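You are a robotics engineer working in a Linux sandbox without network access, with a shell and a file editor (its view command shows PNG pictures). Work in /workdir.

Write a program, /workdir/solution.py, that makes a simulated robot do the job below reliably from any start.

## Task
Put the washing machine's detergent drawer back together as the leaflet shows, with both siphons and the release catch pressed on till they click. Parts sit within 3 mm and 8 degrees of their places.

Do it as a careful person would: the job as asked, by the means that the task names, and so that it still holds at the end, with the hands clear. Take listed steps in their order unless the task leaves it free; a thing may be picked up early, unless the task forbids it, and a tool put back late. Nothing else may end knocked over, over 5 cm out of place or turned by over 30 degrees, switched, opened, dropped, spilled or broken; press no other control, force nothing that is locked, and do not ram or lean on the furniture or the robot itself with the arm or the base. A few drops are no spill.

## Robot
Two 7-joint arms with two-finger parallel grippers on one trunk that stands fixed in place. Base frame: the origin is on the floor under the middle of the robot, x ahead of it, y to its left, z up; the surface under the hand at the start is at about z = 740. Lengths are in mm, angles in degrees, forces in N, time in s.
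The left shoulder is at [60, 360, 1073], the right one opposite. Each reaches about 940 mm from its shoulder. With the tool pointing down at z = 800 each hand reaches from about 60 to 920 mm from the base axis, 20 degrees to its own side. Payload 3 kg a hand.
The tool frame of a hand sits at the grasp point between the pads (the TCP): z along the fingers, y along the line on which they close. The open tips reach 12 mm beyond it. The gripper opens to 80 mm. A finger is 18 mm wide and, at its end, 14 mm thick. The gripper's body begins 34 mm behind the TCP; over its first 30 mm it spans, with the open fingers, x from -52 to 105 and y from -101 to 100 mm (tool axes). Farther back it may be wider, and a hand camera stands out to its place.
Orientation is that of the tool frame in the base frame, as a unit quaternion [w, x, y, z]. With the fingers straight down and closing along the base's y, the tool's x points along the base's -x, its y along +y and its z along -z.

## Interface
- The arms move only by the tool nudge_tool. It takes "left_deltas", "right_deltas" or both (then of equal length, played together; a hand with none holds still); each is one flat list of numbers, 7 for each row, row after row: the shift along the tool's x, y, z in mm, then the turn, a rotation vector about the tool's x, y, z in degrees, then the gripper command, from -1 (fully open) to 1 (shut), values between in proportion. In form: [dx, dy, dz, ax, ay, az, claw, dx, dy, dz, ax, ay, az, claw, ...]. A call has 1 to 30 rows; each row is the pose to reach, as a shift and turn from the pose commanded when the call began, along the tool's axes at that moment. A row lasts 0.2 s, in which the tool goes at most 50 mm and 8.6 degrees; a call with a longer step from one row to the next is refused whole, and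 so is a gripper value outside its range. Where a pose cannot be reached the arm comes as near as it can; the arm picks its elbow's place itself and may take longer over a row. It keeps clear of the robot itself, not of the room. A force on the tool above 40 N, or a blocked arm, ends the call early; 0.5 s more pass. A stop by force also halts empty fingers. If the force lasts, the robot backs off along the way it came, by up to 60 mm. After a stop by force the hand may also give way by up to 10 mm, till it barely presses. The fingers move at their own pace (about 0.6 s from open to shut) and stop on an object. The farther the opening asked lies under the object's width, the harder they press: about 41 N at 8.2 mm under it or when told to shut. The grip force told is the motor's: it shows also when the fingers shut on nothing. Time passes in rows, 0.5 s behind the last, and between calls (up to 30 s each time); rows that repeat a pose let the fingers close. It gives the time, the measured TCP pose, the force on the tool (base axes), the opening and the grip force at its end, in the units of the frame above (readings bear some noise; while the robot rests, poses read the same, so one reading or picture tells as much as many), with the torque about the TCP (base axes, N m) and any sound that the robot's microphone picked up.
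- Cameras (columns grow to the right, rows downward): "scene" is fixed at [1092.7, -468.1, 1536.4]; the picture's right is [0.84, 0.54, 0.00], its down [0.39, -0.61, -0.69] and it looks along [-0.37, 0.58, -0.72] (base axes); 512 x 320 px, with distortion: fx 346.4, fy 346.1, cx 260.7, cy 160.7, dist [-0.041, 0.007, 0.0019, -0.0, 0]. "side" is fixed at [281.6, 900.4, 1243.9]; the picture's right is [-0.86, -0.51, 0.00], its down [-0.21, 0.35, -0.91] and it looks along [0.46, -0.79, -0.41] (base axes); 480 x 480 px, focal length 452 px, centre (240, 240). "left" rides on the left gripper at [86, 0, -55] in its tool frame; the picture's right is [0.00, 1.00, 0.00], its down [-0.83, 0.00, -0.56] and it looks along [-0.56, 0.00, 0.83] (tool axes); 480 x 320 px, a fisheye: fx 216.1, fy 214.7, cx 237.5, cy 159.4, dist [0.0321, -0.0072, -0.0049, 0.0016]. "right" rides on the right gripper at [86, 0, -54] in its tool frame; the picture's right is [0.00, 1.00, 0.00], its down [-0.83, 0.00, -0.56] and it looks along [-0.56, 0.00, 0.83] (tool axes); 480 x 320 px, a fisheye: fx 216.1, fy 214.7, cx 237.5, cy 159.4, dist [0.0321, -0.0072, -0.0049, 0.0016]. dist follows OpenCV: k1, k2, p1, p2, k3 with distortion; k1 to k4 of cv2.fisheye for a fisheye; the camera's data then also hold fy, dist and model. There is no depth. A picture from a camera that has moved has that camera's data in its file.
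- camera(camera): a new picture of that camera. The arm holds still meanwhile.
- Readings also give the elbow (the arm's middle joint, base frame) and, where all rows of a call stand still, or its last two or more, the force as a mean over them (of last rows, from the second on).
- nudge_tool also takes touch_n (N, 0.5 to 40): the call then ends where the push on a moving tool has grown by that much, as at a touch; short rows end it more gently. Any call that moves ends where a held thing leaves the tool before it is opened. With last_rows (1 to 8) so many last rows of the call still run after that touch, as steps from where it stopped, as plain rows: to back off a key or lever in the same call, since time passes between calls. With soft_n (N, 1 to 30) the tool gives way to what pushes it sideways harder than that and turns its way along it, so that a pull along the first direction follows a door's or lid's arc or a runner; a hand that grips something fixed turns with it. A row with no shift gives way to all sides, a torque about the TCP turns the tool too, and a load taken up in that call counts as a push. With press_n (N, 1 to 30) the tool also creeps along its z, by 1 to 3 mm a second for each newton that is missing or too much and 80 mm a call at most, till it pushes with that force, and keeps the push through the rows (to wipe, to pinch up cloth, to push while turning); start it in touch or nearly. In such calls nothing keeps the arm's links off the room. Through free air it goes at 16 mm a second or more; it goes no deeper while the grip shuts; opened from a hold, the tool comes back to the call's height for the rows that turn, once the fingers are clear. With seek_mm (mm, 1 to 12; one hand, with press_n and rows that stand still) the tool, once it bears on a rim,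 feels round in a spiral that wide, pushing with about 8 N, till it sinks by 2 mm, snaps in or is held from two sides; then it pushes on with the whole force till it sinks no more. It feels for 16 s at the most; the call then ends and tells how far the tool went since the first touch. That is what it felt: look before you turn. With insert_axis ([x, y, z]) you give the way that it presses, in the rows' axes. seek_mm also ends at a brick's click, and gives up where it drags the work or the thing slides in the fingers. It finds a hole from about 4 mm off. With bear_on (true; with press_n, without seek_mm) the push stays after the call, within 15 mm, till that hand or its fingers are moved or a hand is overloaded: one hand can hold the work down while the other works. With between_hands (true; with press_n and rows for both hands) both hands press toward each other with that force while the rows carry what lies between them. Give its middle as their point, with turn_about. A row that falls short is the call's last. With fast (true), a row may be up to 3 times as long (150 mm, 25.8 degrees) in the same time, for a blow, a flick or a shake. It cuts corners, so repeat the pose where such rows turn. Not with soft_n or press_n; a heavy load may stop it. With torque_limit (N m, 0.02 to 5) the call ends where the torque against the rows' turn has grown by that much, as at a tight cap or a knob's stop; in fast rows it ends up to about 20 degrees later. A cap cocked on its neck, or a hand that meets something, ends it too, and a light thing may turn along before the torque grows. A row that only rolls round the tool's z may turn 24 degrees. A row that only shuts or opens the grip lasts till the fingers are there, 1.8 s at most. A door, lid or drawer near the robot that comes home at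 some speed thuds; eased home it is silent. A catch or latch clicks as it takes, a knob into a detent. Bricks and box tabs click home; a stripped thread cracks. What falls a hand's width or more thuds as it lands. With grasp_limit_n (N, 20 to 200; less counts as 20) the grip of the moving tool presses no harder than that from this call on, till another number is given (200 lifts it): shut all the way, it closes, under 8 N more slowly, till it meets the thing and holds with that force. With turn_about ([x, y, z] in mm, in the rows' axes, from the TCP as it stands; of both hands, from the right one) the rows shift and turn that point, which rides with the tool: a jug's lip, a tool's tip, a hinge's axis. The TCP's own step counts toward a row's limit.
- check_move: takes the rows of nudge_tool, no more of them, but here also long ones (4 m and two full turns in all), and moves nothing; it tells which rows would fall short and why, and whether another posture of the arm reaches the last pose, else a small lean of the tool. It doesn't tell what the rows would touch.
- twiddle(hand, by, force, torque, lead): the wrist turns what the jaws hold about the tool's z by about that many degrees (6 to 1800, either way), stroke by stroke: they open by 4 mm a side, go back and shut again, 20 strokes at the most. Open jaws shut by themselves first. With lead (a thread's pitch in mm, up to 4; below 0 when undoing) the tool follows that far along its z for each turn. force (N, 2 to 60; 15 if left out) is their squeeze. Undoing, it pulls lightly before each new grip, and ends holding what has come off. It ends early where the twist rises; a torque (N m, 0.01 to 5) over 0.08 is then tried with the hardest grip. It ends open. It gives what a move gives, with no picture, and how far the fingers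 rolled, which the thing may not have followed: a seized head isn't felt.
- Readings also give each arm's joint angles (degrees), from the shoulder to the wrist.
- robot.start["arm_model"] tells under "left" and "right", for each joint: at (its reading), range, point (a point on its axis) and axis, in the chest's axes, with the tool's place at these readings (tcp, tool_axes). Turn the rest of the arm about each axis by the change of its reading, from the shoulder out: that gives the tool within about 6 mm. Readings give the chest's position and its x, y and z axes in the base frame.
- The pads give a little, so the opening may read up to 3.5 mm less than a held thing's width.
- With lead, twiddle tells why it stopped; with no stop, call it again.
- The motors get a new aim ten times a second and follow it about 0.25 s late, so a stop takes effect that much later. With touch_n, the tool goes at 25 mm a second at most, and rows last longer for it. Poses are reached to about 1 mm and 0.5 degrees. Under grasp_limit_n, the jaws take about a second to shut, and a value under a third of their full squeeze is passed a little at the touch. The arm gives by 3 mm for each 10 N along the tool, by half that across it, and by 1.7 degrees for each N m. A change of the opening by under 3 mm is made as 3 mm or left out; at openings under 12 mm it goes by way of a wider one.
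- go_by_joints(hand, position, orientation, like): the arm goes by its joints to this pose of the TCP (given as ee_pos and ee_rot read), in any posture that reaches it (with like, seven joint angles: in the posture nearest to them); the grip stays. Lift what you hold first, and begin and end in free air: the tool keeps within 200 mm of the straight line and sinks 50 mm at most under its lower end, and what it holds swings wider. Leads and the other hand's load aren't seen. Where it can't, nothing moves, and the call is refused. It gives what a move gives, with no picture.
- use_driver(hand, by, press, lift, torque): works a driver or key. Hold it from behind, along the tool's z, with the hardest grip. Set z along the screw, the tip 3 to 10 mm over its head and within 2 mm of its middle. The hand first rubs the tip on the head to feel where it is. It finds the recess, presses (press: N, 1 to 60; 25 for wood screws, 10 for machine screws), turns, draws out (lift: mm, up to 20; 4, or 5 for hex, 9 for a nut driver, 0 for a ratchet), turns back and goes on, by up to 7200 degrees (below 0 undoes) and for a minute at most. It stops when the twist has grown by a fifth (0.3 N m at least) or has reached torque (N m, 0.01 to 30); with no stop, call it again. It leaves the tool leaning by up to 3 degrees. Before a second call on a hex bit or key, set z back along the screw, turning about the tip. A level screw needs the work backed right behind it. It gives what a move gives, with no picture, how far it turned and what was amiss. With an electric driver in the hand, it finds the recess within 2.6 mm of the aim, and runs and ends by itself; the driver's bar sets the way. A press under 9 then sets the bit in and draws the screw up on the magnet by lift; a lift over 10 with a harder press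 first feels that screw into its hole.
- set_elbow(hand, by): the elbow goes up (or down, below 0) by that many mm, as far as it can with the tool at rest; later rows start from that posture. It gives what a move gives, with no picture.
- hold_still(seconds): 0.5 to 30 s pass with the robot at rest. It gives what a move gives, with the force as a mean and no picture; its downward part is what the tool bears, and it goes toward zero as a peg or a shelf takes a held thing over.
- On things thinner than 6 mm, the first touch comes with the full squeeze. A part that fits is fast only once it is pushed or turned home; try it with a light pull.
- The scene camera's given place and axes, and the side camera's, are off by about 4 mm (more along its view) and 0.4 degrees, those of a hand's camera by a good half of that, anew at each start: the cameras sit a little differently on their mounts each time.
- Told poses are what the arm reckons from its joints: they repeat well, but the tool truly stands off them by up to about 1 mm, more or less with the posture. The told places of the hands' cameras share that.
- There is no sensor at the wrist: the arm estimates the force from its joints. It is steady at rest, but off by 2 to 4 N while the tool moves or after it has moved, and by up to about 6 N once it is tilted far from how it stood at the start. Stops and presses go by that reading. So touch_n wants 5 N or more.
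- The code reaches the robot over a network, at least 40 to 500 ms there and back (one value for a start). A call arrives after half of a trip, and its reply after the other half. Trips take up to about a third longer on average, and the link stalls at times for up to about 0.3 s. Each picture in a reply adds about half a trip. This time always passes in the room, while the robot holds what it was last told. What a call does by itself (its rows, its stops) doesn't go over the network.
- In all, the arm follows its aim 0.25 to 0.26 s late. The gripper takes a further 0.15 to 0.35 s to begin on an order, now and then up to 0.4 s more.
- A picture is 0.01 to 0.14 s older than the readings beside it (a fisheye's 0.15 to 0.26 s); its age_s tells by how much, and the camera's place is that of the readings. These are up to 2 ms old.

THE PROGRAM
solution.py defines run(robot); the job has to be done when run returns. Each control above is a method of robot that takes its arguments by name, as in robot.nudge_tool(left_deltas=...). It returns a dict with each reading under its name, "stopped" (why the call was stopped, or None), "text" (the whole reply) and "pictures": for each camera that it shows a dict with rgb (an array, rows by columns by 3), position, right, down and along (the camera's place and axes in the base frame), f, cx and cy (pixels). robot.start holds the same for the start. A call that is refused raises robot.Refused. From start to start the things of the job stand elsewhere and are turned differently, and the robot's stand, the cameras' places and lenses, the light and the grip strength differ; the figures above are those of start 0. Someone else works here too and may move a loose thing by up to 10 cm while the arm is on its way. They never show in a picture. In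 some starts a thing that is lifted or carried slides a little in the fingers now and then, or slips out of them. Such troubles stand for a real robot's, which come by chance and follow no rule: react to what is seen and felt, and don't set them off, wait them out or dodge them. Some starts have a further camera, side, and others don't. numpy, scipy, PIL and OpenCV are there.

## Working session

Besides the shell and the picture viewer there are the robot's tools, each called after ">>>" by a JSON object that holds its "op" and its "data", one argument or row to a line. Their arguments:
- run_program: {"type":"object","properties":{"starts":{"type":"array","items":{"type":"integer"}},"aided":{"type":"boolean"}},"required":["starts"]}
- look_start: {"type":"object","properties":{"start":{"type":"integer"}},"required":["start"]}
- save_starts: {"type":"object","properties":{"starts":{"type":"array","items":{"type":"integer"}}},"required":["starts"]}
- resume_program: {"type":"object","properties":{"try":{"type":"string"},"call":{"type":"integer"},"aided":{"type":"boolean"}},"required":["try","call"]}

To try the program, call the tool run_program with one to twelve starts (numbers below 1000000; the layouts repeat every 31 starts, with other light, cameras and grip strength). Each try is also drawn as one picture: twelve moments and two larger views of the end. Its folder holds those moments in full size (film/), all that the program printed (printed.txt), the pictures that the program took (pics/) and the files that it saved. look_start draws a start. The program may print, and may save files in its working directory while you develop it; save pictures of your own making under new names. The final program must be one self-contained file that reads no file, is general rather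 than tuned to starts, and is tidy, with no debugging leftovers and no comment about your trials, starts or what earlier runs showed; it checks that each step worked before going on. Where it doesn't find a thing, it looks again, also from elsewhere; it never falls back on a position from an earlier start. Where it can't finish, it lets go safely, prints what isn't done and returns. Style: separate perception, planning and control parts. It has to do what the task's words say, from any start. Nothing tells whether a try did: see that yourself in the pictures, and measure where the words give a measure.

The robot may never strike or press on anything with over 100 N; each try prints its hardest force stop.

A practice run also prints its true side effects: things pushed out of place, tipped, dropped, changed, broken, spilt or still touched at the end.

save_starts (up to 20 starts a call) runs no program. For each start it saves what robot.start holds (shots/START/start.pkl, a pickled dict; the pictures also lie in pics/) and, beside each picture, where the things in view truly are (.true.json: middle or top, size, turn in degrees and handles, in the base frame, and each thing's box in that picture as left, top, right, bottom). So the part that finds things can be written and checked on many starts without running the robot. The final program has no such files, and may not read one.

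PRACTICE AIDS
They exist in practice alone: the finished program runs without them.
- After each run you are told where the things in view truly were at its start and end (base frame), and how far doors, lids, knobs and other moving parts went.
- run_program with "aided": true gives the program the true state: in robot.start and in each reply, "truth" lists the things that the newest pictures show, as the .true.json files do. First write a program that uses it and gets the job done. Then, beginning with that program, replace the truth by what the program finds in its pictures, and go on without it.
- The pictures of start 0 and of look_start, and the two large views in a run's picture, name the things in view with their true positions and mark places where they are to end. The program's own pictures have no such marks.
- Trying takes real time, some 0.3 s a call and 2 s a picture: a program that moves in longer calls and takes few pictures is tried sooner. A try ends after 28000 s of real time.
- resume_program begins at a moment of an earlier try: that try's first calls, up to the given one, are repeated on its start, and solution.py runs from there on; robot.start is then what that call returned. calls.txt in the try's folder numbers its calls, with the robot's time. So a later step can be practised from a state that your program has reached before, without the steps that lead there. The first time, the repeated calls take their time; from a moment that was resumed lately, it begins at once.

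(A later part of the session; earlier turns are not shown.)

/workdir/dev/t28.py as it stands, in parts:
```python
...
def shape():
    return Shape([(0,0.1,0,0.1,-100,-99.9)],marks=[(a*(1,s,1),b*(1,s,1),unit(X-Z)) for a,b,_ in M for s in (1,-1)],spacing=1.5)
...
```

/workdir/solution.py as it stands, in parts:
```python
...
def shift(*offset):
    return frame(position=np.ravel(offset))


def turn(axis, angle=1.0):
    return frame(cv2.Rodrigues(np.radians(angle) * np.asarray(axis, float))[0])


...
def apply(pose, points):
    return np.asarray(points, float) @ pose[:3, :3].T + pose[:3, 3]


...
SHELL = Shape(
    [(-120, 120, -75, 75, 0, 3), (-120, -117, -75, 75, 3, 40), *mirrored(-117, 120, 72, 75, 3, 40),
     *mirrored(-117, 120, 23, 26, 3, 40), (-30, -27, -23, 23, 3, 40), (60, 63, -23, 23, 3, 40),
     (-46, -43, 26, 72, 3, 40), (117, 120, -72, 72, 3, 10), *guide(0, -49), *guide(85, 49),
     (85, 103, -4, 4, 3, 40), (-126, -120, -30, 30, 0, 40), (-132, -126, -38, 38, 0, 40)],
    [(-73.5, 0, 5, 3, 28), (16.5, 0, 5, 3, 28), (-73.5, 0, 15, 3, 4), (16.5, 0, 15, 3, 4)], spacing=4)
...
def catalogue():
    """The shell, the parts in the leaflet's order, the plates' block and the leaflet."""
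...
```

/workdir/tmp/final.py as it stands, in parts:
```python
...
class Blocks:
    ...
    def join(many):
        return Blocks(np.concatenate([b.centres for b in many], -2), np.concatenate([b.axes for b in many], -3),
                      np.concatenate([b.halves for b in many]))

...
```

>>> {"op": "run_program", "data": {
  "starts": [322,323,324,325,326,327,328,329,330,331,332,333],
  "aided": false
}}

```text
start 322: the program ran to its end; ended at 895 s after 473 calls; force stops 0; side effects: none; picture: runs/032_start322/film.png
truly, at the start (base frame, mm): detergent drawer shell middle [598.0, 146.0, 760.0], turned -156.0 degrees; liquid gate middle [720.0, -103.0, 774.0], turned -60.0 degrees; fluff sieve middle [755.0, -163.0, 774.0], turned -60.0 degrees; tab basket middle [859.0, -167.0, 767.0], turned -66.0 degrees; siphon cover middle [710.0, 365.0, 750.0], turned -171.0 degrees; front panel middle [761.0, 541.0, 773.0], turned -2.0 degrees; blue siphon middle [597.0, 435.0, 749.0], turned 167.0 degrees; green siphon middle [811.0, 176.0, 749.0], turned -146.0 degrees; release catch middle [830.0, 60.0, 751.0], turned -30.0 degrees; slotted block middle [738.0, -133.0, 750.0], turned -60.0 degrees
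truly, at the end (base frame, mm): detergent drawer shell middle [525.0, 63.0, 760.0], turned -171.0 degrees; liquid gate middle [513.0, 111.0, 773.0], turned 9.0 degrees; fluff sieve middle [443.0, 1.0, 772.0], turned 9.0 degrees; tab basket middle [607.0, 27.0, 771.0], turned 9.0 degrees; siphon cover middle [548.0, 67.0, 784.0], turned -171.0 degrees; front panel middle [653.0, 84.0, 774.0], turned -171.0 degrees; blue siphon middle [592.0, 74.0, 759.0], turned -60.0 degrees; green siphon middle [503.0, 60.0, 759.0], turned 31.0 degrees; release catch middle [427.0, 48.0, 779.0], turned -173.0 degrees
The drawer is put together.

start 323: the program ran to its end; ended at 889 s after 473 calls; force stops 0; side effects: none; picture: runs/032_start323/film.png
truly, at the start (base frame, mm): detergent drawer shell middle [583.0, 23.0, 760.0], turned -149.0 degrees; liquid gate middle [833.0, -31.0, 774.0], turned -62.0 degrees; fluff sieve middle [866.0, -93.0, 774.0], turned -62.0 degrees; tab basket middle [692.0, -351.0, 767.0], turned -61.0 degrees; siphon cover middle [849.0, 422.0, 750.0], turned 118.0 degrees; front panel middle [580.0, 315.0, 773.0], turned -20.0 degrees; blue siphon middle [785.0, 136.0, 749.0], turned -9.0 degrees; green siphon middle [530.0, -147.0, 749.0], turned 38.0 degrees; release catch middle [699.0, -178.0, 751.0], turned -77.0 degrees
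truly, at the end (base frame, mm): detergent drawer shell middle [528.0, 42.0, 760.0], turned -164.0 degrees; liquid gate middle [509.0, 87.0, 772.0], turned 16.0 degrees; fluff sieve middle [453.0, -30.0, 772.0], turned 15.0 degrees; tab basket middle [614.0, 15.0, 771.0], turned 16.0 degrees; siphon cover middle [549.0, 47.0, 784.0], turned 16.0 degrees; front panel middle [653.0, 77.0, 774.0], turned -164.0 degrees; blue siphon middle [593.0, 60.0, 759.0], turned 36.0 degrees; green siphon middle [506.0, 36.0, 759.0], turned -8.0 degrees; release catch middle [432.0, 15.0, 779.0], turned -164.0 degrees
The drawer is put together.

start 324: the program ran to its end; ended at 1026 s after 447 calls; force stops 0; side effects: none; picture: runs/032_start324/film.png
truly, at the start (base frame, mm): detergent drawer shell middle [661.0, 80.0, 760.0], turned -77.0 degrees; liquid gate middle [785.0, -185.0, 774.0], turned -85.0 degrees; fluff sieve middle [792.0, -255.0, 774.0], turned -85.0 degrees; tab basket middle [646.0, -399.0, 767.0], turned -135.0 degrees; siphon cover middle [719.0, 271.0, 750.0], turned 4.0 degrees; front panel middle [747.0, 498.0, 773.0], turned 123.0 degrees; blue siphon middle [851.0, 122.0, 749.0], turned -74.0 degrees; green siphon middle [596.0, -278.0, 749.0], turned 55.0 degrees; release catch middle [771.0, -354.0, 751.0], turned 96.0 degrees
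truly, at the end (base frame, mm): detergent drawer shell middle [558.0, -14.0, 760.0], turned -61.0 degrees; liquid gate middle [518.0, -42.0, 772.0], turned -61.0 degrees; fluff sieve middle [644.0, -70.0, 772.0], turned -61.0 degrees; tab basket middle [565.0, 75.0, 771.0], turned -62.0 degrees; siphon cover middle [548.0, 5.0, 784.0], turned -61.0 degrees; front panel middle [497.0, 101.0, 774.0], turned -61.0 degrees; blue siphon middle [526.0, 46.0, 759.0], turned 51.0 degrees; green siphon middle [569.0, -33.0, 759.0], turned -84.0 degrees; release catch middle [606.0, -101.0, 779.0], turned 119.0 degrees
The drawer is put together.

start 325: the program ran to its end; ended at 931 s after 449 calls; force stops 0; side effects: none; picture: runs/032_start325/film.png
truly, at the start (base frame, mm): detergent drawer shell middle [774.0, -16.0, 760.0], turned -89.0 degrees; liquid gate middle [782.0, -204.0, 774.0], turned -80.0 degrees; fluff sieve middle [794.0, -273.0, 774.0], turned -80.0 degrees; tab basket middle [817.0, -400.0, 767.0], turned -51.0 degrees; siphon cover middle [833.0, 308.0, 750.0], turned 85.0 degrees; front panel middle [676.0, 360.0, 773.0], turned 108.0 degrees; blue siphon middle [666.0, 233.0, 749.0], turned -20.0 degrees; green siphon middle [710.0, 149.0, 749.0], turned 85.0 degrees; release catch middle [588.0, -153.0, 751.0], turned 2.0 degrees
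truly, at the end (base frame, mm): detergent drawer shell middle [494.0, 46.0, 760.0], turned -73.0 degrees; liquid gate middle [449.0, 27.0, 772.0], turned -73.0 degrees; fluff sieve middle [567.0, -27.0, 773.0], turned -73.0 degrees; tab basket middle [519.0, 133.0, 771.0], turned -74.0 degrees; siphon cover middle [488.0, 68.0, 784.0], turned 107.0 degrees; front panel middle [458.0, 171.0, 774.0], turned -73.0 degrees; blue siphon middle [475.0, 111.0, 759.0], turned 84.0 degrees; green siphon middle [500.0, 25.0, 759.0], turned -51.0 degrees; release catch middle [523.0, -49.0, 779.0], turned 107.0 degrees
The drawer is put together.

start 326: the program ran to its end; ended at 1181 s after 567 calls; force stops 0; side effects: none; picture: runs/032_start326/film.png
truly, at the start (base frame, mm): detergent drawer shell middle [548.0, 98.0, 760.0], turned 163.0 degrees; liquid gate middle [692.0, -112.0, 774.0], turned -67.0 degrees; fluff sieve middle [720.0, -177.0, 774.0], turned -67.0 degrees; tab basket middle [802.0, -119.0, 767.0], turned 79.0 degrees; siphon cover middle [795.0, 278.0, 750.0], turned 43.0 degrees; front panel middle [618.0, 517.0, 773.0], turned -78.0 degrees; blue siphon middle [647.0, 386.0, 749.0], turned -14.0 degrees; green siphon middle [550.0, -179.0, 749.0], turned 29.0 degrees; release catch middle [853.0, -14.0, 751.0], turned -92.0 degrees; slotted block middle [706.0, -145.0, 750.0], turned -67.0 degrees
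truly, at the end (base frame, mm): detergent drawer shell middle [548.0, 99.0, 760.0], turned 163.0 degrees; liquid gate middle [557.0, 147.0, 772.0], turned -17.0 degrees; fluff sieve middle [447.0, 78.0, 772.0], turned -17.0 degrees; tab basket middle [606.0, 29.0, 771.0], turned 163.0 degrees; siphon cover middle [569.0, 93.0, 784.0], turned -17.0 degrees; front panel middle [673.0, 61.0, 774.0], turned 163.0 degrees; blue siphon middle [613.0, 79.0, 759.0], turned -74.0 degrees; green siphon middle [527.0, 105.0, 759.0], turned -85.0 degrees; release catch middle [453.0, 128.0, 779.0], turned -18.0 degrees
The drawer is put together.

start 327: the program ran to its end; ended at 1140 s after 545 calls; force stops 0; side effects: none; picture: runs/032_start327/film.png
truly, at the start (base frame, mm): detergent drawer shell middle [637.0, -117.0, 760.0], turned -20.0 degrees; liquid gate middle [786.0, -315.0, 774.0], turned -89.0 degrees; fluff sieve middle [787.0, -385.0, 774.0], turned -89.0 degrees; tab basket middle [896.0, -389.0, 767.0], turned 3.0 degrees; siphon cover middle [688.0, 112.0, 750.0], turned -13.0 degrees; front panel middle [682.0, 208.0, 773.0], turned -83.0 degrees; blue siphon middle [730.0, 351.0, 749.0], turned 57.0 degrees; green siphon middle [692.0, -323.0, 749.0], turned -168.0 degrees; release catch middle [853.0, -170.0, 751.0], turned 155.0 degrees
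truly, at the end (base frame, mm): detergent drawer shell middle [579.0, -97.0, 760.0], turned -35.0 degrees; liquid gate middle [556.0, -140.0, 772.0], turned -35.0 degrees; fluff sieve middle [681.0, -109.0, 772.0], turned -35.0 degrees; tab basket middle [545.0, -14.0, 771.0], turned 145.0 degrees; siphon cover middle [560.0, -84.0, 784.0], turned -34.0 degrees; front panel middle [472.0, -22.0, 774.0], turned -35.0 degrees; blue siphon middle [523.0, -58.0, 759.0], turned 76.0 degrees; green siphon middle [597.0, -110.0, 759.0], turned -25.0 degrees; release catch middle [661.0, -154.0, 779.0], turned -35.0 degrees
The drawer is put together.

start 328: the program ran to its end; ended at 854 s after 450 calls; force stops 0; side effects: none; picture: runs/032_start328/film.png
truly, at the start (base frame, mm): detergent drawer shell middle [650.0, 19.0, 760.0], turned -44.0 degrees; liquid gate middle [684.0, -213.0, 774.0], turned -122.0 degrees; fluff sieve middle [647.0, -272.0, 774.0], turned -122.0 degrees; tab basket middle [621.0, -360.0, 767.0], turned -11.0 degrees; siphon cover middle [918.0, 370.0, 750.0], turned 48.0 degrees; front panel middle [702.0, 304.0, 773.0], turned 178.0 degrees; blue siphon middle [583.0, 370.0, 749.0], turned 66.0 degrees; green siphon middle [870.0, -119.0, 749.0], turned -176.0 degrees; release catch middle [832.0, -235.0, 751.0], turned -99.0 degrees; slotted block middle [666.0, -243.0, 750.0], turned -122.0 degrees
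truly, at the end (base frame, mm): detergent drawer shell middle [557.0, 5.0, 760.0], turned -59.0 degrees; liquid gate middle [519.0, -26.0, 772.0], turned -59.0 degrees; fluff sieve middle [647.0, -47.0, 772.0], turned -59.0 degrees; tab basket middle [559.0, 95.0, 771.0], turned -59.0 degrees; siphon cover middle [545.0, 24.0, 784.0], turned -58.0 degrees; front panel middle [489.0, 116.0, 774.0], turned -59.0 degrees; blue siphon middle [521.0, 63.0, 759.0], turned 89.0 degrees; green siphon middle [568.0, -14.0, 759.0], turned 98.0 degrees; release catch middle [609.0, -80.0, 779.0], turned -59.0 degrees; slotted block middle [666.0, -243.0, 750.0], turned -122.0 degrees
The drawer is put together.

start 329: the program ran to its end; ended at 809 s after 417 calls; force stops 0; side effects: none; picture: runs/032_start329/film.png
truly, at the start (base frame, mm): detergent drawer shell middle [603.0, 53.0, 760.0], turned 170.0 degrees; liquid gate middle [710.0, -209.0, 774.0], turned -83.0 degrees; fluff sieve middle [718.0, -279.0, 774.0], turned -83.0 degrees; tab basket middle [803.0, -65.0, 767.0], turned -157.0 degrees; siphon cover middle [866.0, 378.0, 750.0], turned -6.0 degrees; front panel middle [553.0, 480.0, 773.0], turned 77.0 degrees; blue siphon middle [804.0, 236.0, 749.0], turned -80.0 degrees; green siphon middle [641.0, -74.0, 749.0], turned 147.0 degrees; release catch middle [721.0, -410.0, 751.0], turned 154.0 degrees; slotted block middle [714.0, -244.0, 750.0], turned -83.0 degrees
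truly, at the end (base frame, mm): detergent drawer shell middle [504.0, 102.0, 760.0], turned -173.0 degrees; liquid gate middle [492.0, 150.0, 772.0], turned 7.0 degrees; fluff sieve middle [420.0, 43.0, 772.0], turned 7.0 degrees; tab basket middle [585.0, 62.0, 771.0], turned -173.0 degrees; siphon cover middle [527.0, 104.0, 784.0], turned -173.0 degrees; front panel middle [634.0, 117.0, 774.0], turned -173.0 degrees; blue siphon middle [572.0, 109.0, 759.0], turned -84.0 degrees; green siphon middle [482.0, 99.0, 759.0], turned 6.0 degrees; release catch middle [405.0, 90.0, 779.0], turned -174.0 degrees
The drawer is put together.

start 330: the program ran to its end; ended at 883 s after 460 calls; force stops 0; side effects: none; picture: runs/032_start330/film.png
truly, at the start (base frame, mm): detergent drawer shell middle [703.0, -78.0, 760.0], turned 81.0 degrees; liquid gate middle [770.0, -275.0, 774.0], turned -88.0 degrees; fluff sieve middle [773.0, -345.0, 774.0], turned -88.0 degrees; tab basket middle [533.0, -242.0, 767.0], turned -69.0 degrees; siphon cover middle [651.0, 372.0, 750.0], turned 136.0 degrees; front panel middle [738.0, 154.0, 773.0], turned 143.0 degrees; blue siphon middle [835.0, -148.0, 749.0], turned 4.0 degrees; green siphon middle [619.0, -440.0, 749.0], turned 87.0 degrees; release catch middle [850.0, -299.0, 751.0], turned -59.0 degrees; slotted block middle [771.0, -310.0, 750.0], turned -88.0 degrees
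truly, at the end (base frame, mm): detergent drawer shell middle [538.0, -6.0, 760.0], turned 50.0 degrees; liquid gate middle [580.0, -33.0, 772.0], turned 51.0 degrees; fluff sieve middle [558.0, 95.0, 773.0], turned 51.0 degrees; tab basket middle [452.0, -33.0, 771.0], turned 50.0 degrees; siphon cover middle [523.0, -24.0, 784.0], turned -129.0 degrees; front panel middle [455.0, -107.0, 774.0], turned 50.0 degrees; blue siphon middle [495.0, -58.0, 759.0], turned -130.0 degrees; green siphon middle [552.0, 11.0, 759.0], turned 31.0 degrees; release catch middle [602.0, 71.0, 779.0], turned -130.0 degrees
The drawer is put together.

start 331: the program ran to its end; ended at 1059 s after 508 calls; force stops 0; side effects: none; picture: runs/032_start331/film.png
truly, at the start (base frame, mm): detergent drawer shell middle [608.0, -42.0, 760.0], turned -82.0 degrees; liquid gate middle [845.0, -174.0, 774.0], turned -95.0 degrees; fluff sieve middle [838.0, -244.0, 774.0], turned -95.0 degrees; tab basket middle [553.0, -285.0, 767.0], turned 35.0 degrees; siphon cover middle [822.0, 274.0, 750.0], turned 87.0 degrees; front panel middle [734.0, 429.0, 773.0], turned -179.0 degrees; blue siphon middle [764.0, 123.0, 749.0], turned -177.0 degrees; green siphon middle [696.0, -357.0, 749.0], turned -87.0 degrees; release catch middle [641.0, -231.0, 751.0], turned 63.0 degrees
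truly, at the end (base frame, mm): detergent drawer shell middle [605.0, -39.0, 760.0], turned -82.0 degrees; liquid gate middle [557.0, -51.0, 772.0], turned 98.0 degrees; fluff sieve middle [667.0, -122.0, 772.0], turned -82.0 degrees; tab basket middle [643.0, 44.0, 771.0], turned -82.0 degrees; siphon cover middle [602.0, -16.0, 784.0], turned -82.0 degrees; front panel middle [587.0, 90.0, 774.0], turned -82.0 degrees; blue siphon middle [596.0, 28.0, 759.0], turned -150.0 degrees; green siphon middle [608.0, -61.0, 759.0], turned -108.0 degrees; release catch middle [619.0, -138.0, 779.0], turned 98.0 degrees
The drawer is put together.

start 332: the program ran to its end; ended at 839 s after 434 calls; force stops 0; side effects: none; picture: runs/032_start332/film.png
truly, at the start (base frame, mm): detergent drawer shell middle [762.0, -36.0, 760.0], turned -74.0 degrees; liquid gate middle [810.0, -245.0, 774.0], turned -91.0 degrees; fluff sieve middle [808.0, -315.0, 774.0], turned -91.0 degrees; tab basket middle [528.0, -238.0, 767.0], turned -62.0 degrees; siphon cover middle [649.0, 229.0, 750.0], turned 106.0 degrees; front panel middle [718.0, 408.0, 773.0], turned 119.0 degrees; blue siphon middle [797.0, 183.0, 749.0], turned -71.0 degrees; green siphon middle [628.0, -332.0, 749.0], turned 111.0 degrees; release catch middle [598.0, 63.0, 751.0], turned -121.0 degrees; slotted block middle [809.0, -280.0, 750.0], turned -91.0 degrees
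truly, at the end (base frame, mm): detergent drawer shell middle [460.0, -33.0, 760.0], turned -90.0 degrees; liquid gate middle [411.0, -39.0, 772.0], turned 91.0 degrees; fluff sieve middle [509.0, -123.0, 772.0], turned -90.0 degrees; tab basket middle [508.0, 43.0, 771.0], turned 90.0 degrees; siphon cover middle [460.0, -10.0, 784.0], turned 91.0 degrees; front panel middle [459.0, 97.0, 774.0], turned -90.0 degrees; blue siphon middle [459.0, 35.0, 759.0], turned -21.0 degrees; green siphon middle [460.0, -55.0, 759.0], turned -90.0 degrees; release catch middle [460.0, -133.0, 779.0], turned -90.0 degrees
The drawer is put together.

start 333: the program ran to its end; ended at 1196 s after 554 calls; force stops 0; side effects: none; picture: runs/032_start333/film.png
truly, at the start (base frame, mm): detergent drawer shell middle [584.0, 2.0, 760.0], turned -127.0 degrees; liquid gate middle [784.0, -198.0, 774.0], turned -91.0 degrees; fluff sieve middle [782.0, -268.0, 774.0], turned -91.0 degrees; tab basket middle [569.0, -211.0, 767.0], turned 7.0 degrees; siphon cover middle [779.0, 169.0, 750.0], turned 87.0 degrees; front panel middle [654.0, 488.0, 773.0], turned 43.0 degrees; blue siphon middle [688.0, 233.0, 749.0], turned 161.0 degrees; green siphon middle [796.0, -30.0, 749.0], turned 176.0 degrees; release catch middle [901.0, -172.0, 751.0], turned -95.0 degrees; slotted block middle [783.0, -233.0, 750.0], turned -91.0 degrees
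truly, at the end (base frame, mm): detergent drawer shell middle [525.0, 6.0, 760.0], turned -157.0 degrees; liquid gate middle [501.0, 49.0, 772.0], turned 23.0 degrees; fluff sieve middle [461.0, -74.0, 772.0], turned 23.0 degrees; tab basket middle [614.0, -10.0, 771.0], turned 23.0 degrees; siphon cover middle [546.0, 15.0, 784.0], turned 23.0 degrees; front panel middle [646.0, 56.0, 774.0], turned -157.0 degrees; blue siphon middle [588.0, 32.0, 759.0], turned 83.0 degrees; green siphon middle [505.0, -2.0, 759.0], turned 44.0 degrees; release catch middle [433.0, -32.0, 779.0], turned 21.0 degrees
The drawer is put together.
```

```bash
cd /workdir && ls runs/032_start322 && head -20 runs/032_start322/calls.txt | cut -c1-220 && cat runs/032_start322/printed.txt && ls dev
```

```text
calls.txt
film
film.png
pics
printed.txt
solution.py
1 5.9 s go_by_joints
2 6.8 s nudge_tool
3 8.5 s nudge_tool
4 8.7 s camera
5 11.5 s go_by_joints
6 12.4 s nudge_tool
7 12.6 s camera
8 15.4 s go_by_joints
9 16.3 s nudge_tool
10 16.5 s camera
11 19.3 s go_by_joints
12 20.2 s nudge_tool
13 20.4 s camera
14 22.7 s go_by_joints
15 23.6 s nudge_tool
16 23.8 s camera
17 25.9 s go_by_joints
18 26.8 s nudge_tool
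19 27.0 s camera
20 29.5 s go_by_joints
The drawer is put together.
base.py
cam.py
collect.py
dbg.py
drop.py
dropin.py
drops.py
e1.py
e2.py
e3.py
e4.py
e5.py
gu.py
hooks.py
lay.py
lib.py
mc.py
mock.py
pl.py
rewrap.py
rt.py
score.py
show.py
skew.py
slips.py
stats.py
sub.py
t1.py
t10.py
t11.py
t12.py
t13.py
t14.py
t15.py
t16.py
t17.py
t18.py
t19.py
t2.py
t20.py
t21.py
t22.py
t23.py
t24.py
t25.py
t26.py
t27.py
t28.py
t29.py
t3.py
t30.py
t31.py
t32.py
t33.py
t34.py
t35.py
t36.py
t37.py
t38.py
t39.py
t4.py
t40.py
t41.py
t42.py
t43.py
t44.py
t45.py
t46.py
t47.py
t48.py
t49.py
t5.py
t50.py
t51.py
t52.py
t53.py
t54.py
t55.py
t6.py
t60.py
t61.py
t62.py
t63.py
t64.py
t65.py
t66.py
t67.py
t68.py
t69.py
t7.py
t70.py
t71.py
t72.py
t73.py
t74.py
t75.py
t76.py
t77.py
t78.py
t79.py
t8.py
t80.py
t81.py
t82.py
t83.py
t84.py
t86.py
t87.py
t88.py
t89.py
t9.py
t90.py
t91.py
t92.py
t93.py
t94.py
truth.py
v.py
vg.py
```

View /workdir/runs/032_start333/film.png

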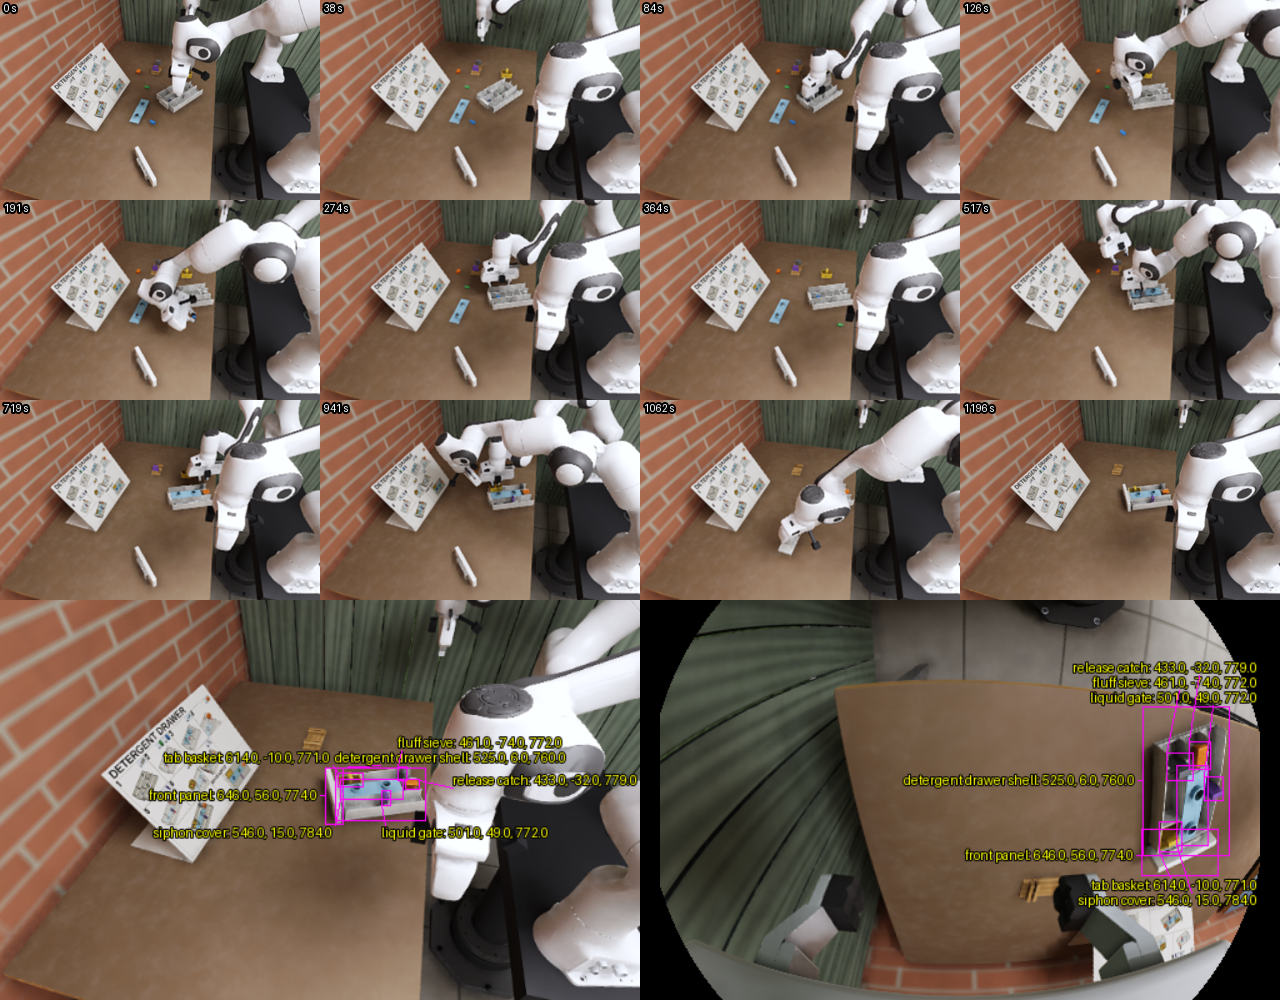

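```bash
cd /workdir && cat > tmp/chk32.py <<'P'
import numpy as np
exec(open('solution.py').read())
# shell, gate, sieve, basket, cover, panel, blue, green, catch: x y z turn
D={322:"525 63 760 -171 513 111 773 9 443 1 772 9 607 27 771 9 548 67 784 -171 653 84 774 -171 592 74 759 -60 503 60 759 31 427 48 779 -173",
323:"528 42 760 -164 509 87 772 16 453 -30 772 15 614 15 771 16 549 47 784 16 653 77 774 -164 593 60 759 36 506 36 759 -8 432 15 779 -164",
324:"558 -14 760 -61 518 -42 772 -61 644 -70 772 -61 565 75 771 -62 548 5 784 -61 497 101 774 -61 526 46 759 51 569 -33 759 -84 606 -101 779 119",
325:"494 46 760 -73 449 27 772 -73 567 -27 773 -73 519 133 771 -74 488 68 784 107 458 171 774 -73 475 111 759 84 500 25 759 -51 523 -49 779 107",
326:"548 99 760 163 557 147 772 -17 447 78 772 -17 606 29 771 163 569 93 784 -17 673 61 774 163 613 79 759 -74 527 105 759 -85 453 128 779 -18",
327:"579 -97 760 -35 556 -140 772 -35 681 -109 772 -35 545 -14 771 145 560 -84 784 -34 472 -22 774 -35 523 -58 759 76 597 -110 759 -25 661 -154 779 -35",
328:"557 5 760 -59 519 -26 772 -59 647 -47 772 -59 559 95 771 -59 545 24 784 -58 489 116 774 -59 521 63 759 89 568 -14 759 98 609 -80 779 -59",
329:"504 102 760 -173 492 150 772 7 420 43 772 7 585 62 771 -173 527 104 784 -173 634 117 774 -173 572 109 759 -84 482 99 759 6 405 90 779 -174",
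330:"538 -6 760 50 580 -33 772 51 558 95 773 51 452 -33 771 50 523 -24 784 -129 455 -107 774 50 495 -58 759 -130 552 11 759 31 602 71 779 -130",
331:"605 -39 760 -82 557 -51 772 98 667 -122 772 -82 643 44 771 -82 602 -16 784 -82 587 90 774 -82 596 28 759 -150 608 -61 759 -108 619 -138 779 98",
332:"460 -33 760 -90 411 -39 772 91 509 -123 772 -90 508 43 771 90 460 -10 784 91 459 97 774 -90 459 35 759 -21 460 -55 759 -90 460 -133 779 -90",
333:"525 6 760 -157 501 49 772 23 461 -74 772 23 614 -10 771 23 546 15 784 23 646 56 774 -157 588 32 759 83 505 -2 759 44 433 -32 779 21"}
shell,parts,_,_=catalogue(); by={p.name:p for p in parts}
names=["gate","sieve","basket","cover","front panel","blue siphon","green siphon","release catch"]
for s,t in D.items():
    a=np.array(t.split(),float).reshape(9,4)
    S=shift(a[0,:3])@turn(Z,a[0,3])@shift(-SHELL.middle)
    d=[np.linalg.norm(apply(S@by[n].seat,by[n].shape.middle)-r[:3]) for n,r in zip(names,a[1:])]
    g=[abs((r[3]-a[0,3]+90)%180-90) for n,r in zip(names,a[1:]) if 'siphon' not in n]
    print(s,np.round(d,1),'max turn',max(g))
P
python tmp/chk32.py; cmp solution.py runs/032_start333/solution.py && echo same; grep -nE "open\(|truth|pickle|savez|imwrite|print\(" solution.py; python -m pyflakes solution.py 2>&1 | head
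```

```text
322 [1.9 0.7 0.7 0.9 0.9 0.7 0.8 1. ] max turn 2.0
323 [0.6 1.1 0.7 1.4 1.  0.8 0.7 0.6] max turn 1.0
324 [1.  1.  1.1 1.2 2.6 1.3 0.8 0.7] max turn 1.0
325 [1.1 1.  0.6 0.8 2.3 1.  0.9 0.7] max turn 1.0
326 [0.8 0.8 1.1 0.8 1.5 0.7 0.9 0.7] max turn 1.0
327 [0.6 0.7 0.6 0.6 1.5 0.9 0.7 0.4] max turn 1.0
328 [1.1 1.4 1.1 0.5 1.5 1.3 0.8 0.9] max turn 1.0
329 [0.2 0.8 0.6 1.  1.9 1.7 0.7 0.3] max turn 1.0
330 [0.6 1.3 0.7 1.  2.  0.7 0.7 0.5] max turn 1.0
331 [0.8 0.9 1.4 0.8 1.1 0.7 0.6 0.1] max turn 0.0
332 [0.2 1.  1.1 0.5 1.3 1.2 0.7 0. ] max turn 1.0
333 [0.7 0.9 0.6 0.4 2.1 1.1 1.2 1.1] max turn 2.0
same
2269:        print(f"Not fitted: {missing}. The last setback: {self.trouble}." if missing else "The drawer is put together.")
2271:            print(f"The hands could not be taken away: {self.trouble}.")
python3.13: No module named pyflakes
```

```bash
cd /workdir && for s in 322 323 324 325 326 327 328 329 330 331 332 333; do echo -n "$s pics $(ls runs/032_start$s/pics/*.png | wc -l) : "; cut -d' ' -f4- runs/032_start$s/calls.txt | sort | uniq -c | tr '\n' ';' | cut -c1-400; echo; done; ls runs/032_start333/pics | head; cat runs/032_start333/pics/$(ls runs/032_start333/pics | grep json | sed -n 20p) | head -c 900
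```

```text
322 pics 116 :     112 camera;     66 go_by_joints;    295 nudge_tool;

323 pics 111 :     107 camera;     67 go_by_joints;    299 nudge_tool;

324 pics 103 :      99 camera;     62 go_by_joints;    286 nudge_tool;

325 pics 103 :      99 camera;     62 go_by_joints;    288 nudge_tool;

326 pics 135 :     131 camera;     89 go_by_joints;    347 nudge_tool;

327 pics 121 :     117 camera;     76 go_by_joints;    352 nudge_tool;

328 pics 106 :     102 camera;     64 go_by_joints;    282 nudge_tool;

329 pics 98 :      94 camera;     61 go_by_joints;    262 nudge_tool;

330 pics 110 :     106 camera;     70 go_by_joints;    284 nudge_tool;

331 pics 121 :     117 camera;     77 go_by_joints;    314 nudge_tool;

332 pics 102 :      98 camera;     62 go_by_joints;    274 nudge_tool;

333 pics 130 :     126 camera;     92 go_by_joints;    336 nudge_tool;

000_left.json
000_left.png
000_right.json
000_right.png
000_scene.json
000_scene.png
000_side.json
000_side.png
006_left.json
006_left.png
{"position": [764.0, 369.8, 992.4], "right": [0.8664, -0.4993, 0.0018], "down": [-0.4151, -0.7183, 0.5584], "along": [-0.2775, -0.4845, -0.8297], "f": 216.1, "cx": 237.5, "cy": 159.4, "fy": 214.7, "dist": [0.0321, -0.0072, -0.0049, 0.0016], "model": "fisheye", "age_s": 0.192}
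```

```bash
cd /workdir && cat >> tmp/chk32.py <<'P'
print('panel, with the shell pose fitted from the shell, both siphons and the catch')
for s,t in D.items():
    a=np.array(t.split(),float).reshape(9,4)
    loc=np.array([SHELL.middle]+[apply(by[n].seat,by[n].shape.middle) for n in names])
    k=[0,6,7,8]
    p=loc[k,0]+1j*loc[k,1]; q=a[k,0]+1j*a[k,1]
    r=np.vdot(p-p.mean(),q-q.mean()); r/=abs(r)
    e=(a[5,0]+1j*a[5,1]-q.mean())/r+p.mean()-(loc[5,0]+1j*loc[5,1])
    print(s,round(np.degrees(np.angle(r)),2),np.round([e.real,e.imag],1))
P
python tmp/chk32.py | tail -13
python - <<'P'
import json,glob,os
for s in (326,327,331,333):
    calls=[l.split() for l in open(f'/workdir/runs/032_start{s}/calls.txt')]
    cams=[c for c in calls if c[3]=='camera']
    fs=sorted(f for f in glob.glob(f'/workdir/runs/032_start{s}/pics/*.json') if not os.path.basename(f).startswith('000'))
    print(s,' '.join(f"{os.path.basename(f)[:5].replace('_','')}" for f in fs))
P
```

```text
panel, with the shell pose fitted from the shell, both siphons and the catch
322 -171.07 [-0.1 -0.5]
323 -164.39 [-0.6 -0.1]
324 -61.41 [-0.5  1. ]
325 -73.3 [-0.5  1.3]
326 162.99 [-1.  -0.4]
327 -34.84 [-1.2  0.5]
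328 -58.42 [-0.6  0.5]
329 -173.48 [-1.3 -0.6]
330 50.33 [-1.4 -0.6]
331 -82.11 [-0.9 -0.2]
332 -89.68 [-0.6  0.1]
333 -157.57 [-1.2 -0. ]
326 006l 010l 013l 017l 020l 024r 027r 031r 034r 038r 044l 051l 057l 061l 065l 069l 073l 077l 080l 088l 096l 102l 105l 117l 121l 124l 128l 131l 134l 138l 141l 148l 155l 161l 164l 170l 177l 183l 186l 194l 195r 197l 198r 211l 212r 222r 229l 232l 238l 245l 254r 257r 262r 270r 278l 281l 289l 290r 292l 293r 304l 305r 312l 315l 323l 324r 326l 327r 337l 338r 348r 351r 359r 361r 366l 370l 373l 380r 383r 388r 395r 401r 404r 406r 413r 420r 426r 429r 436r 437l 439r 440l 450r 451l 459r 462r 470r 471l 473r 474l 484r 485l 492r 495r 503r 504l 506r 507l 522r 523l 530r 533r 541r 542l 544r 545l 560r 561l 571l 574l 585l 586r 588l 589r 597l 598r 603l 606l 609l 612l 616l
327 006l 010l 013l 017l 021l 024r 028r 031r 035r 039r 046r 051r 055r 060r 064r 069r 077r 086l 093l 096l 102l 110l 114l 117l 123l 131l 137l 140l 148l 149r 152l 153r 170l 171r 181r 185r 188r 192r 200r 206r 209r 211r 219r 226r 232r 235r 244r 245l 247r 248l 259r 260l 271l 274l 282l 283r 285l 286r 299l 300r 311r 314r 321r 322l 325r 326l 343r 344l 352r 355r 363r 366r 370r 373r 377r 383r 386r 395r 396l 410l 411r 413l 414r 431l 432r 442r 446r 454r 455l 457r 458l 472r 473l 481r 483r 486r 492r 500r 505r 508r 515r 516l 518r 519l 534r 535l 545l 548l 555l 556r 559l 560r 576l 577r 587r 590r 593r
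331 006l 010l 013l 017l 020l 024r 027r 031r 034r 038r 044l 048l 052l 058l 067l 074l 077l 083l 087l 090l 094l 097l 102l 106l 109l 117l 121l 124l 128l 131l 135l 139l 142l 148l 155l 161l 164l 170l 177l 183l 186l 195l 196r 199l 200r 216l 217r 227r 231r 234r 241r 249r 254r 257r 264r 271r 276r 279r 289r 290l 292r 293l 306r 307l 317l 320l 329l 330r 332l 333r 342l 343r 353r 356r 364r 365l 367r 368l 381r 382l 390r 393r 400r 401l 403r 404l 412r 413l 421r 424r 432r 433l 435r 436l 452r 453l 460r 463r 471r 472l 474r 475l 489r 490l 500l 503l 511l 512r 514l 515r 524l 525r 534r 538r 541r 546l 549l
333 006l 010l 014l 017l 021l 024r 028r 032r 035r 039r 046r 050r 056r 064r 073l 077l 081l 085l 089l 092l 096l 100l 103l 110l 118l 127r 130r 140r 141l 144r 145l 157r 158l 166r 172r 175r 183r 191r 200l 203l 209l 216l 225r 228r 236r 237l 239r 240l 252r 253l 264l 267l 274l 275r 278l 279r 287l 288r 299r 302r 309r 317r 322r 324r 328r 335r 336l 338r 339l 350r 351l 358r 361r 370r 371l 373r 374l 382r 383l 391r 394r 400r 403r 407r 410r 413r 420l 423l 429l 436l 442l 445l 452l 453r 455l 456r 465l 466r 476r 479r 486r 487l 489r 490l 506r 507l 517l 520l 529l 532l 535l 538l 541l 546l 549l 557l 558r 572r 573l 575r 576l 588r 589l 598l 601l 605l
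```

```bash
cd /workdir && cat > tmp/sheet.py <<'P'
import sys,glob,os,cv2,numpy as np
run=sys.argv[1]
fs=sorted(f for f in glob.glob(f'runs/{run}/pics/*.png') if not os.path.basename(f).startswith('000'))[10:]
ims=[]
for f in fs:
    im=cv2.imread(f)[40:320,100:380]; im=cv2.resize(im,(140,140),interpolation=cv2.INTER_AREA)
    cv2.putText(im,os.path.basename(f)[:5],(2,12),0,0.42,(0,255,255),1); ims.append(im)
n=13
while len(ims)%n: ims.append(0*ims[0])
cv2.imwrite(f'tmp/sheet_{run}.png',np.vstack([np.hstack(ims[i:i+n]) for i in range(0,len(ims),n)]))
P
for s in 326 327 331 333; do python tmp/sheet.py 032_start$s; done
```

```text
(no output)
```

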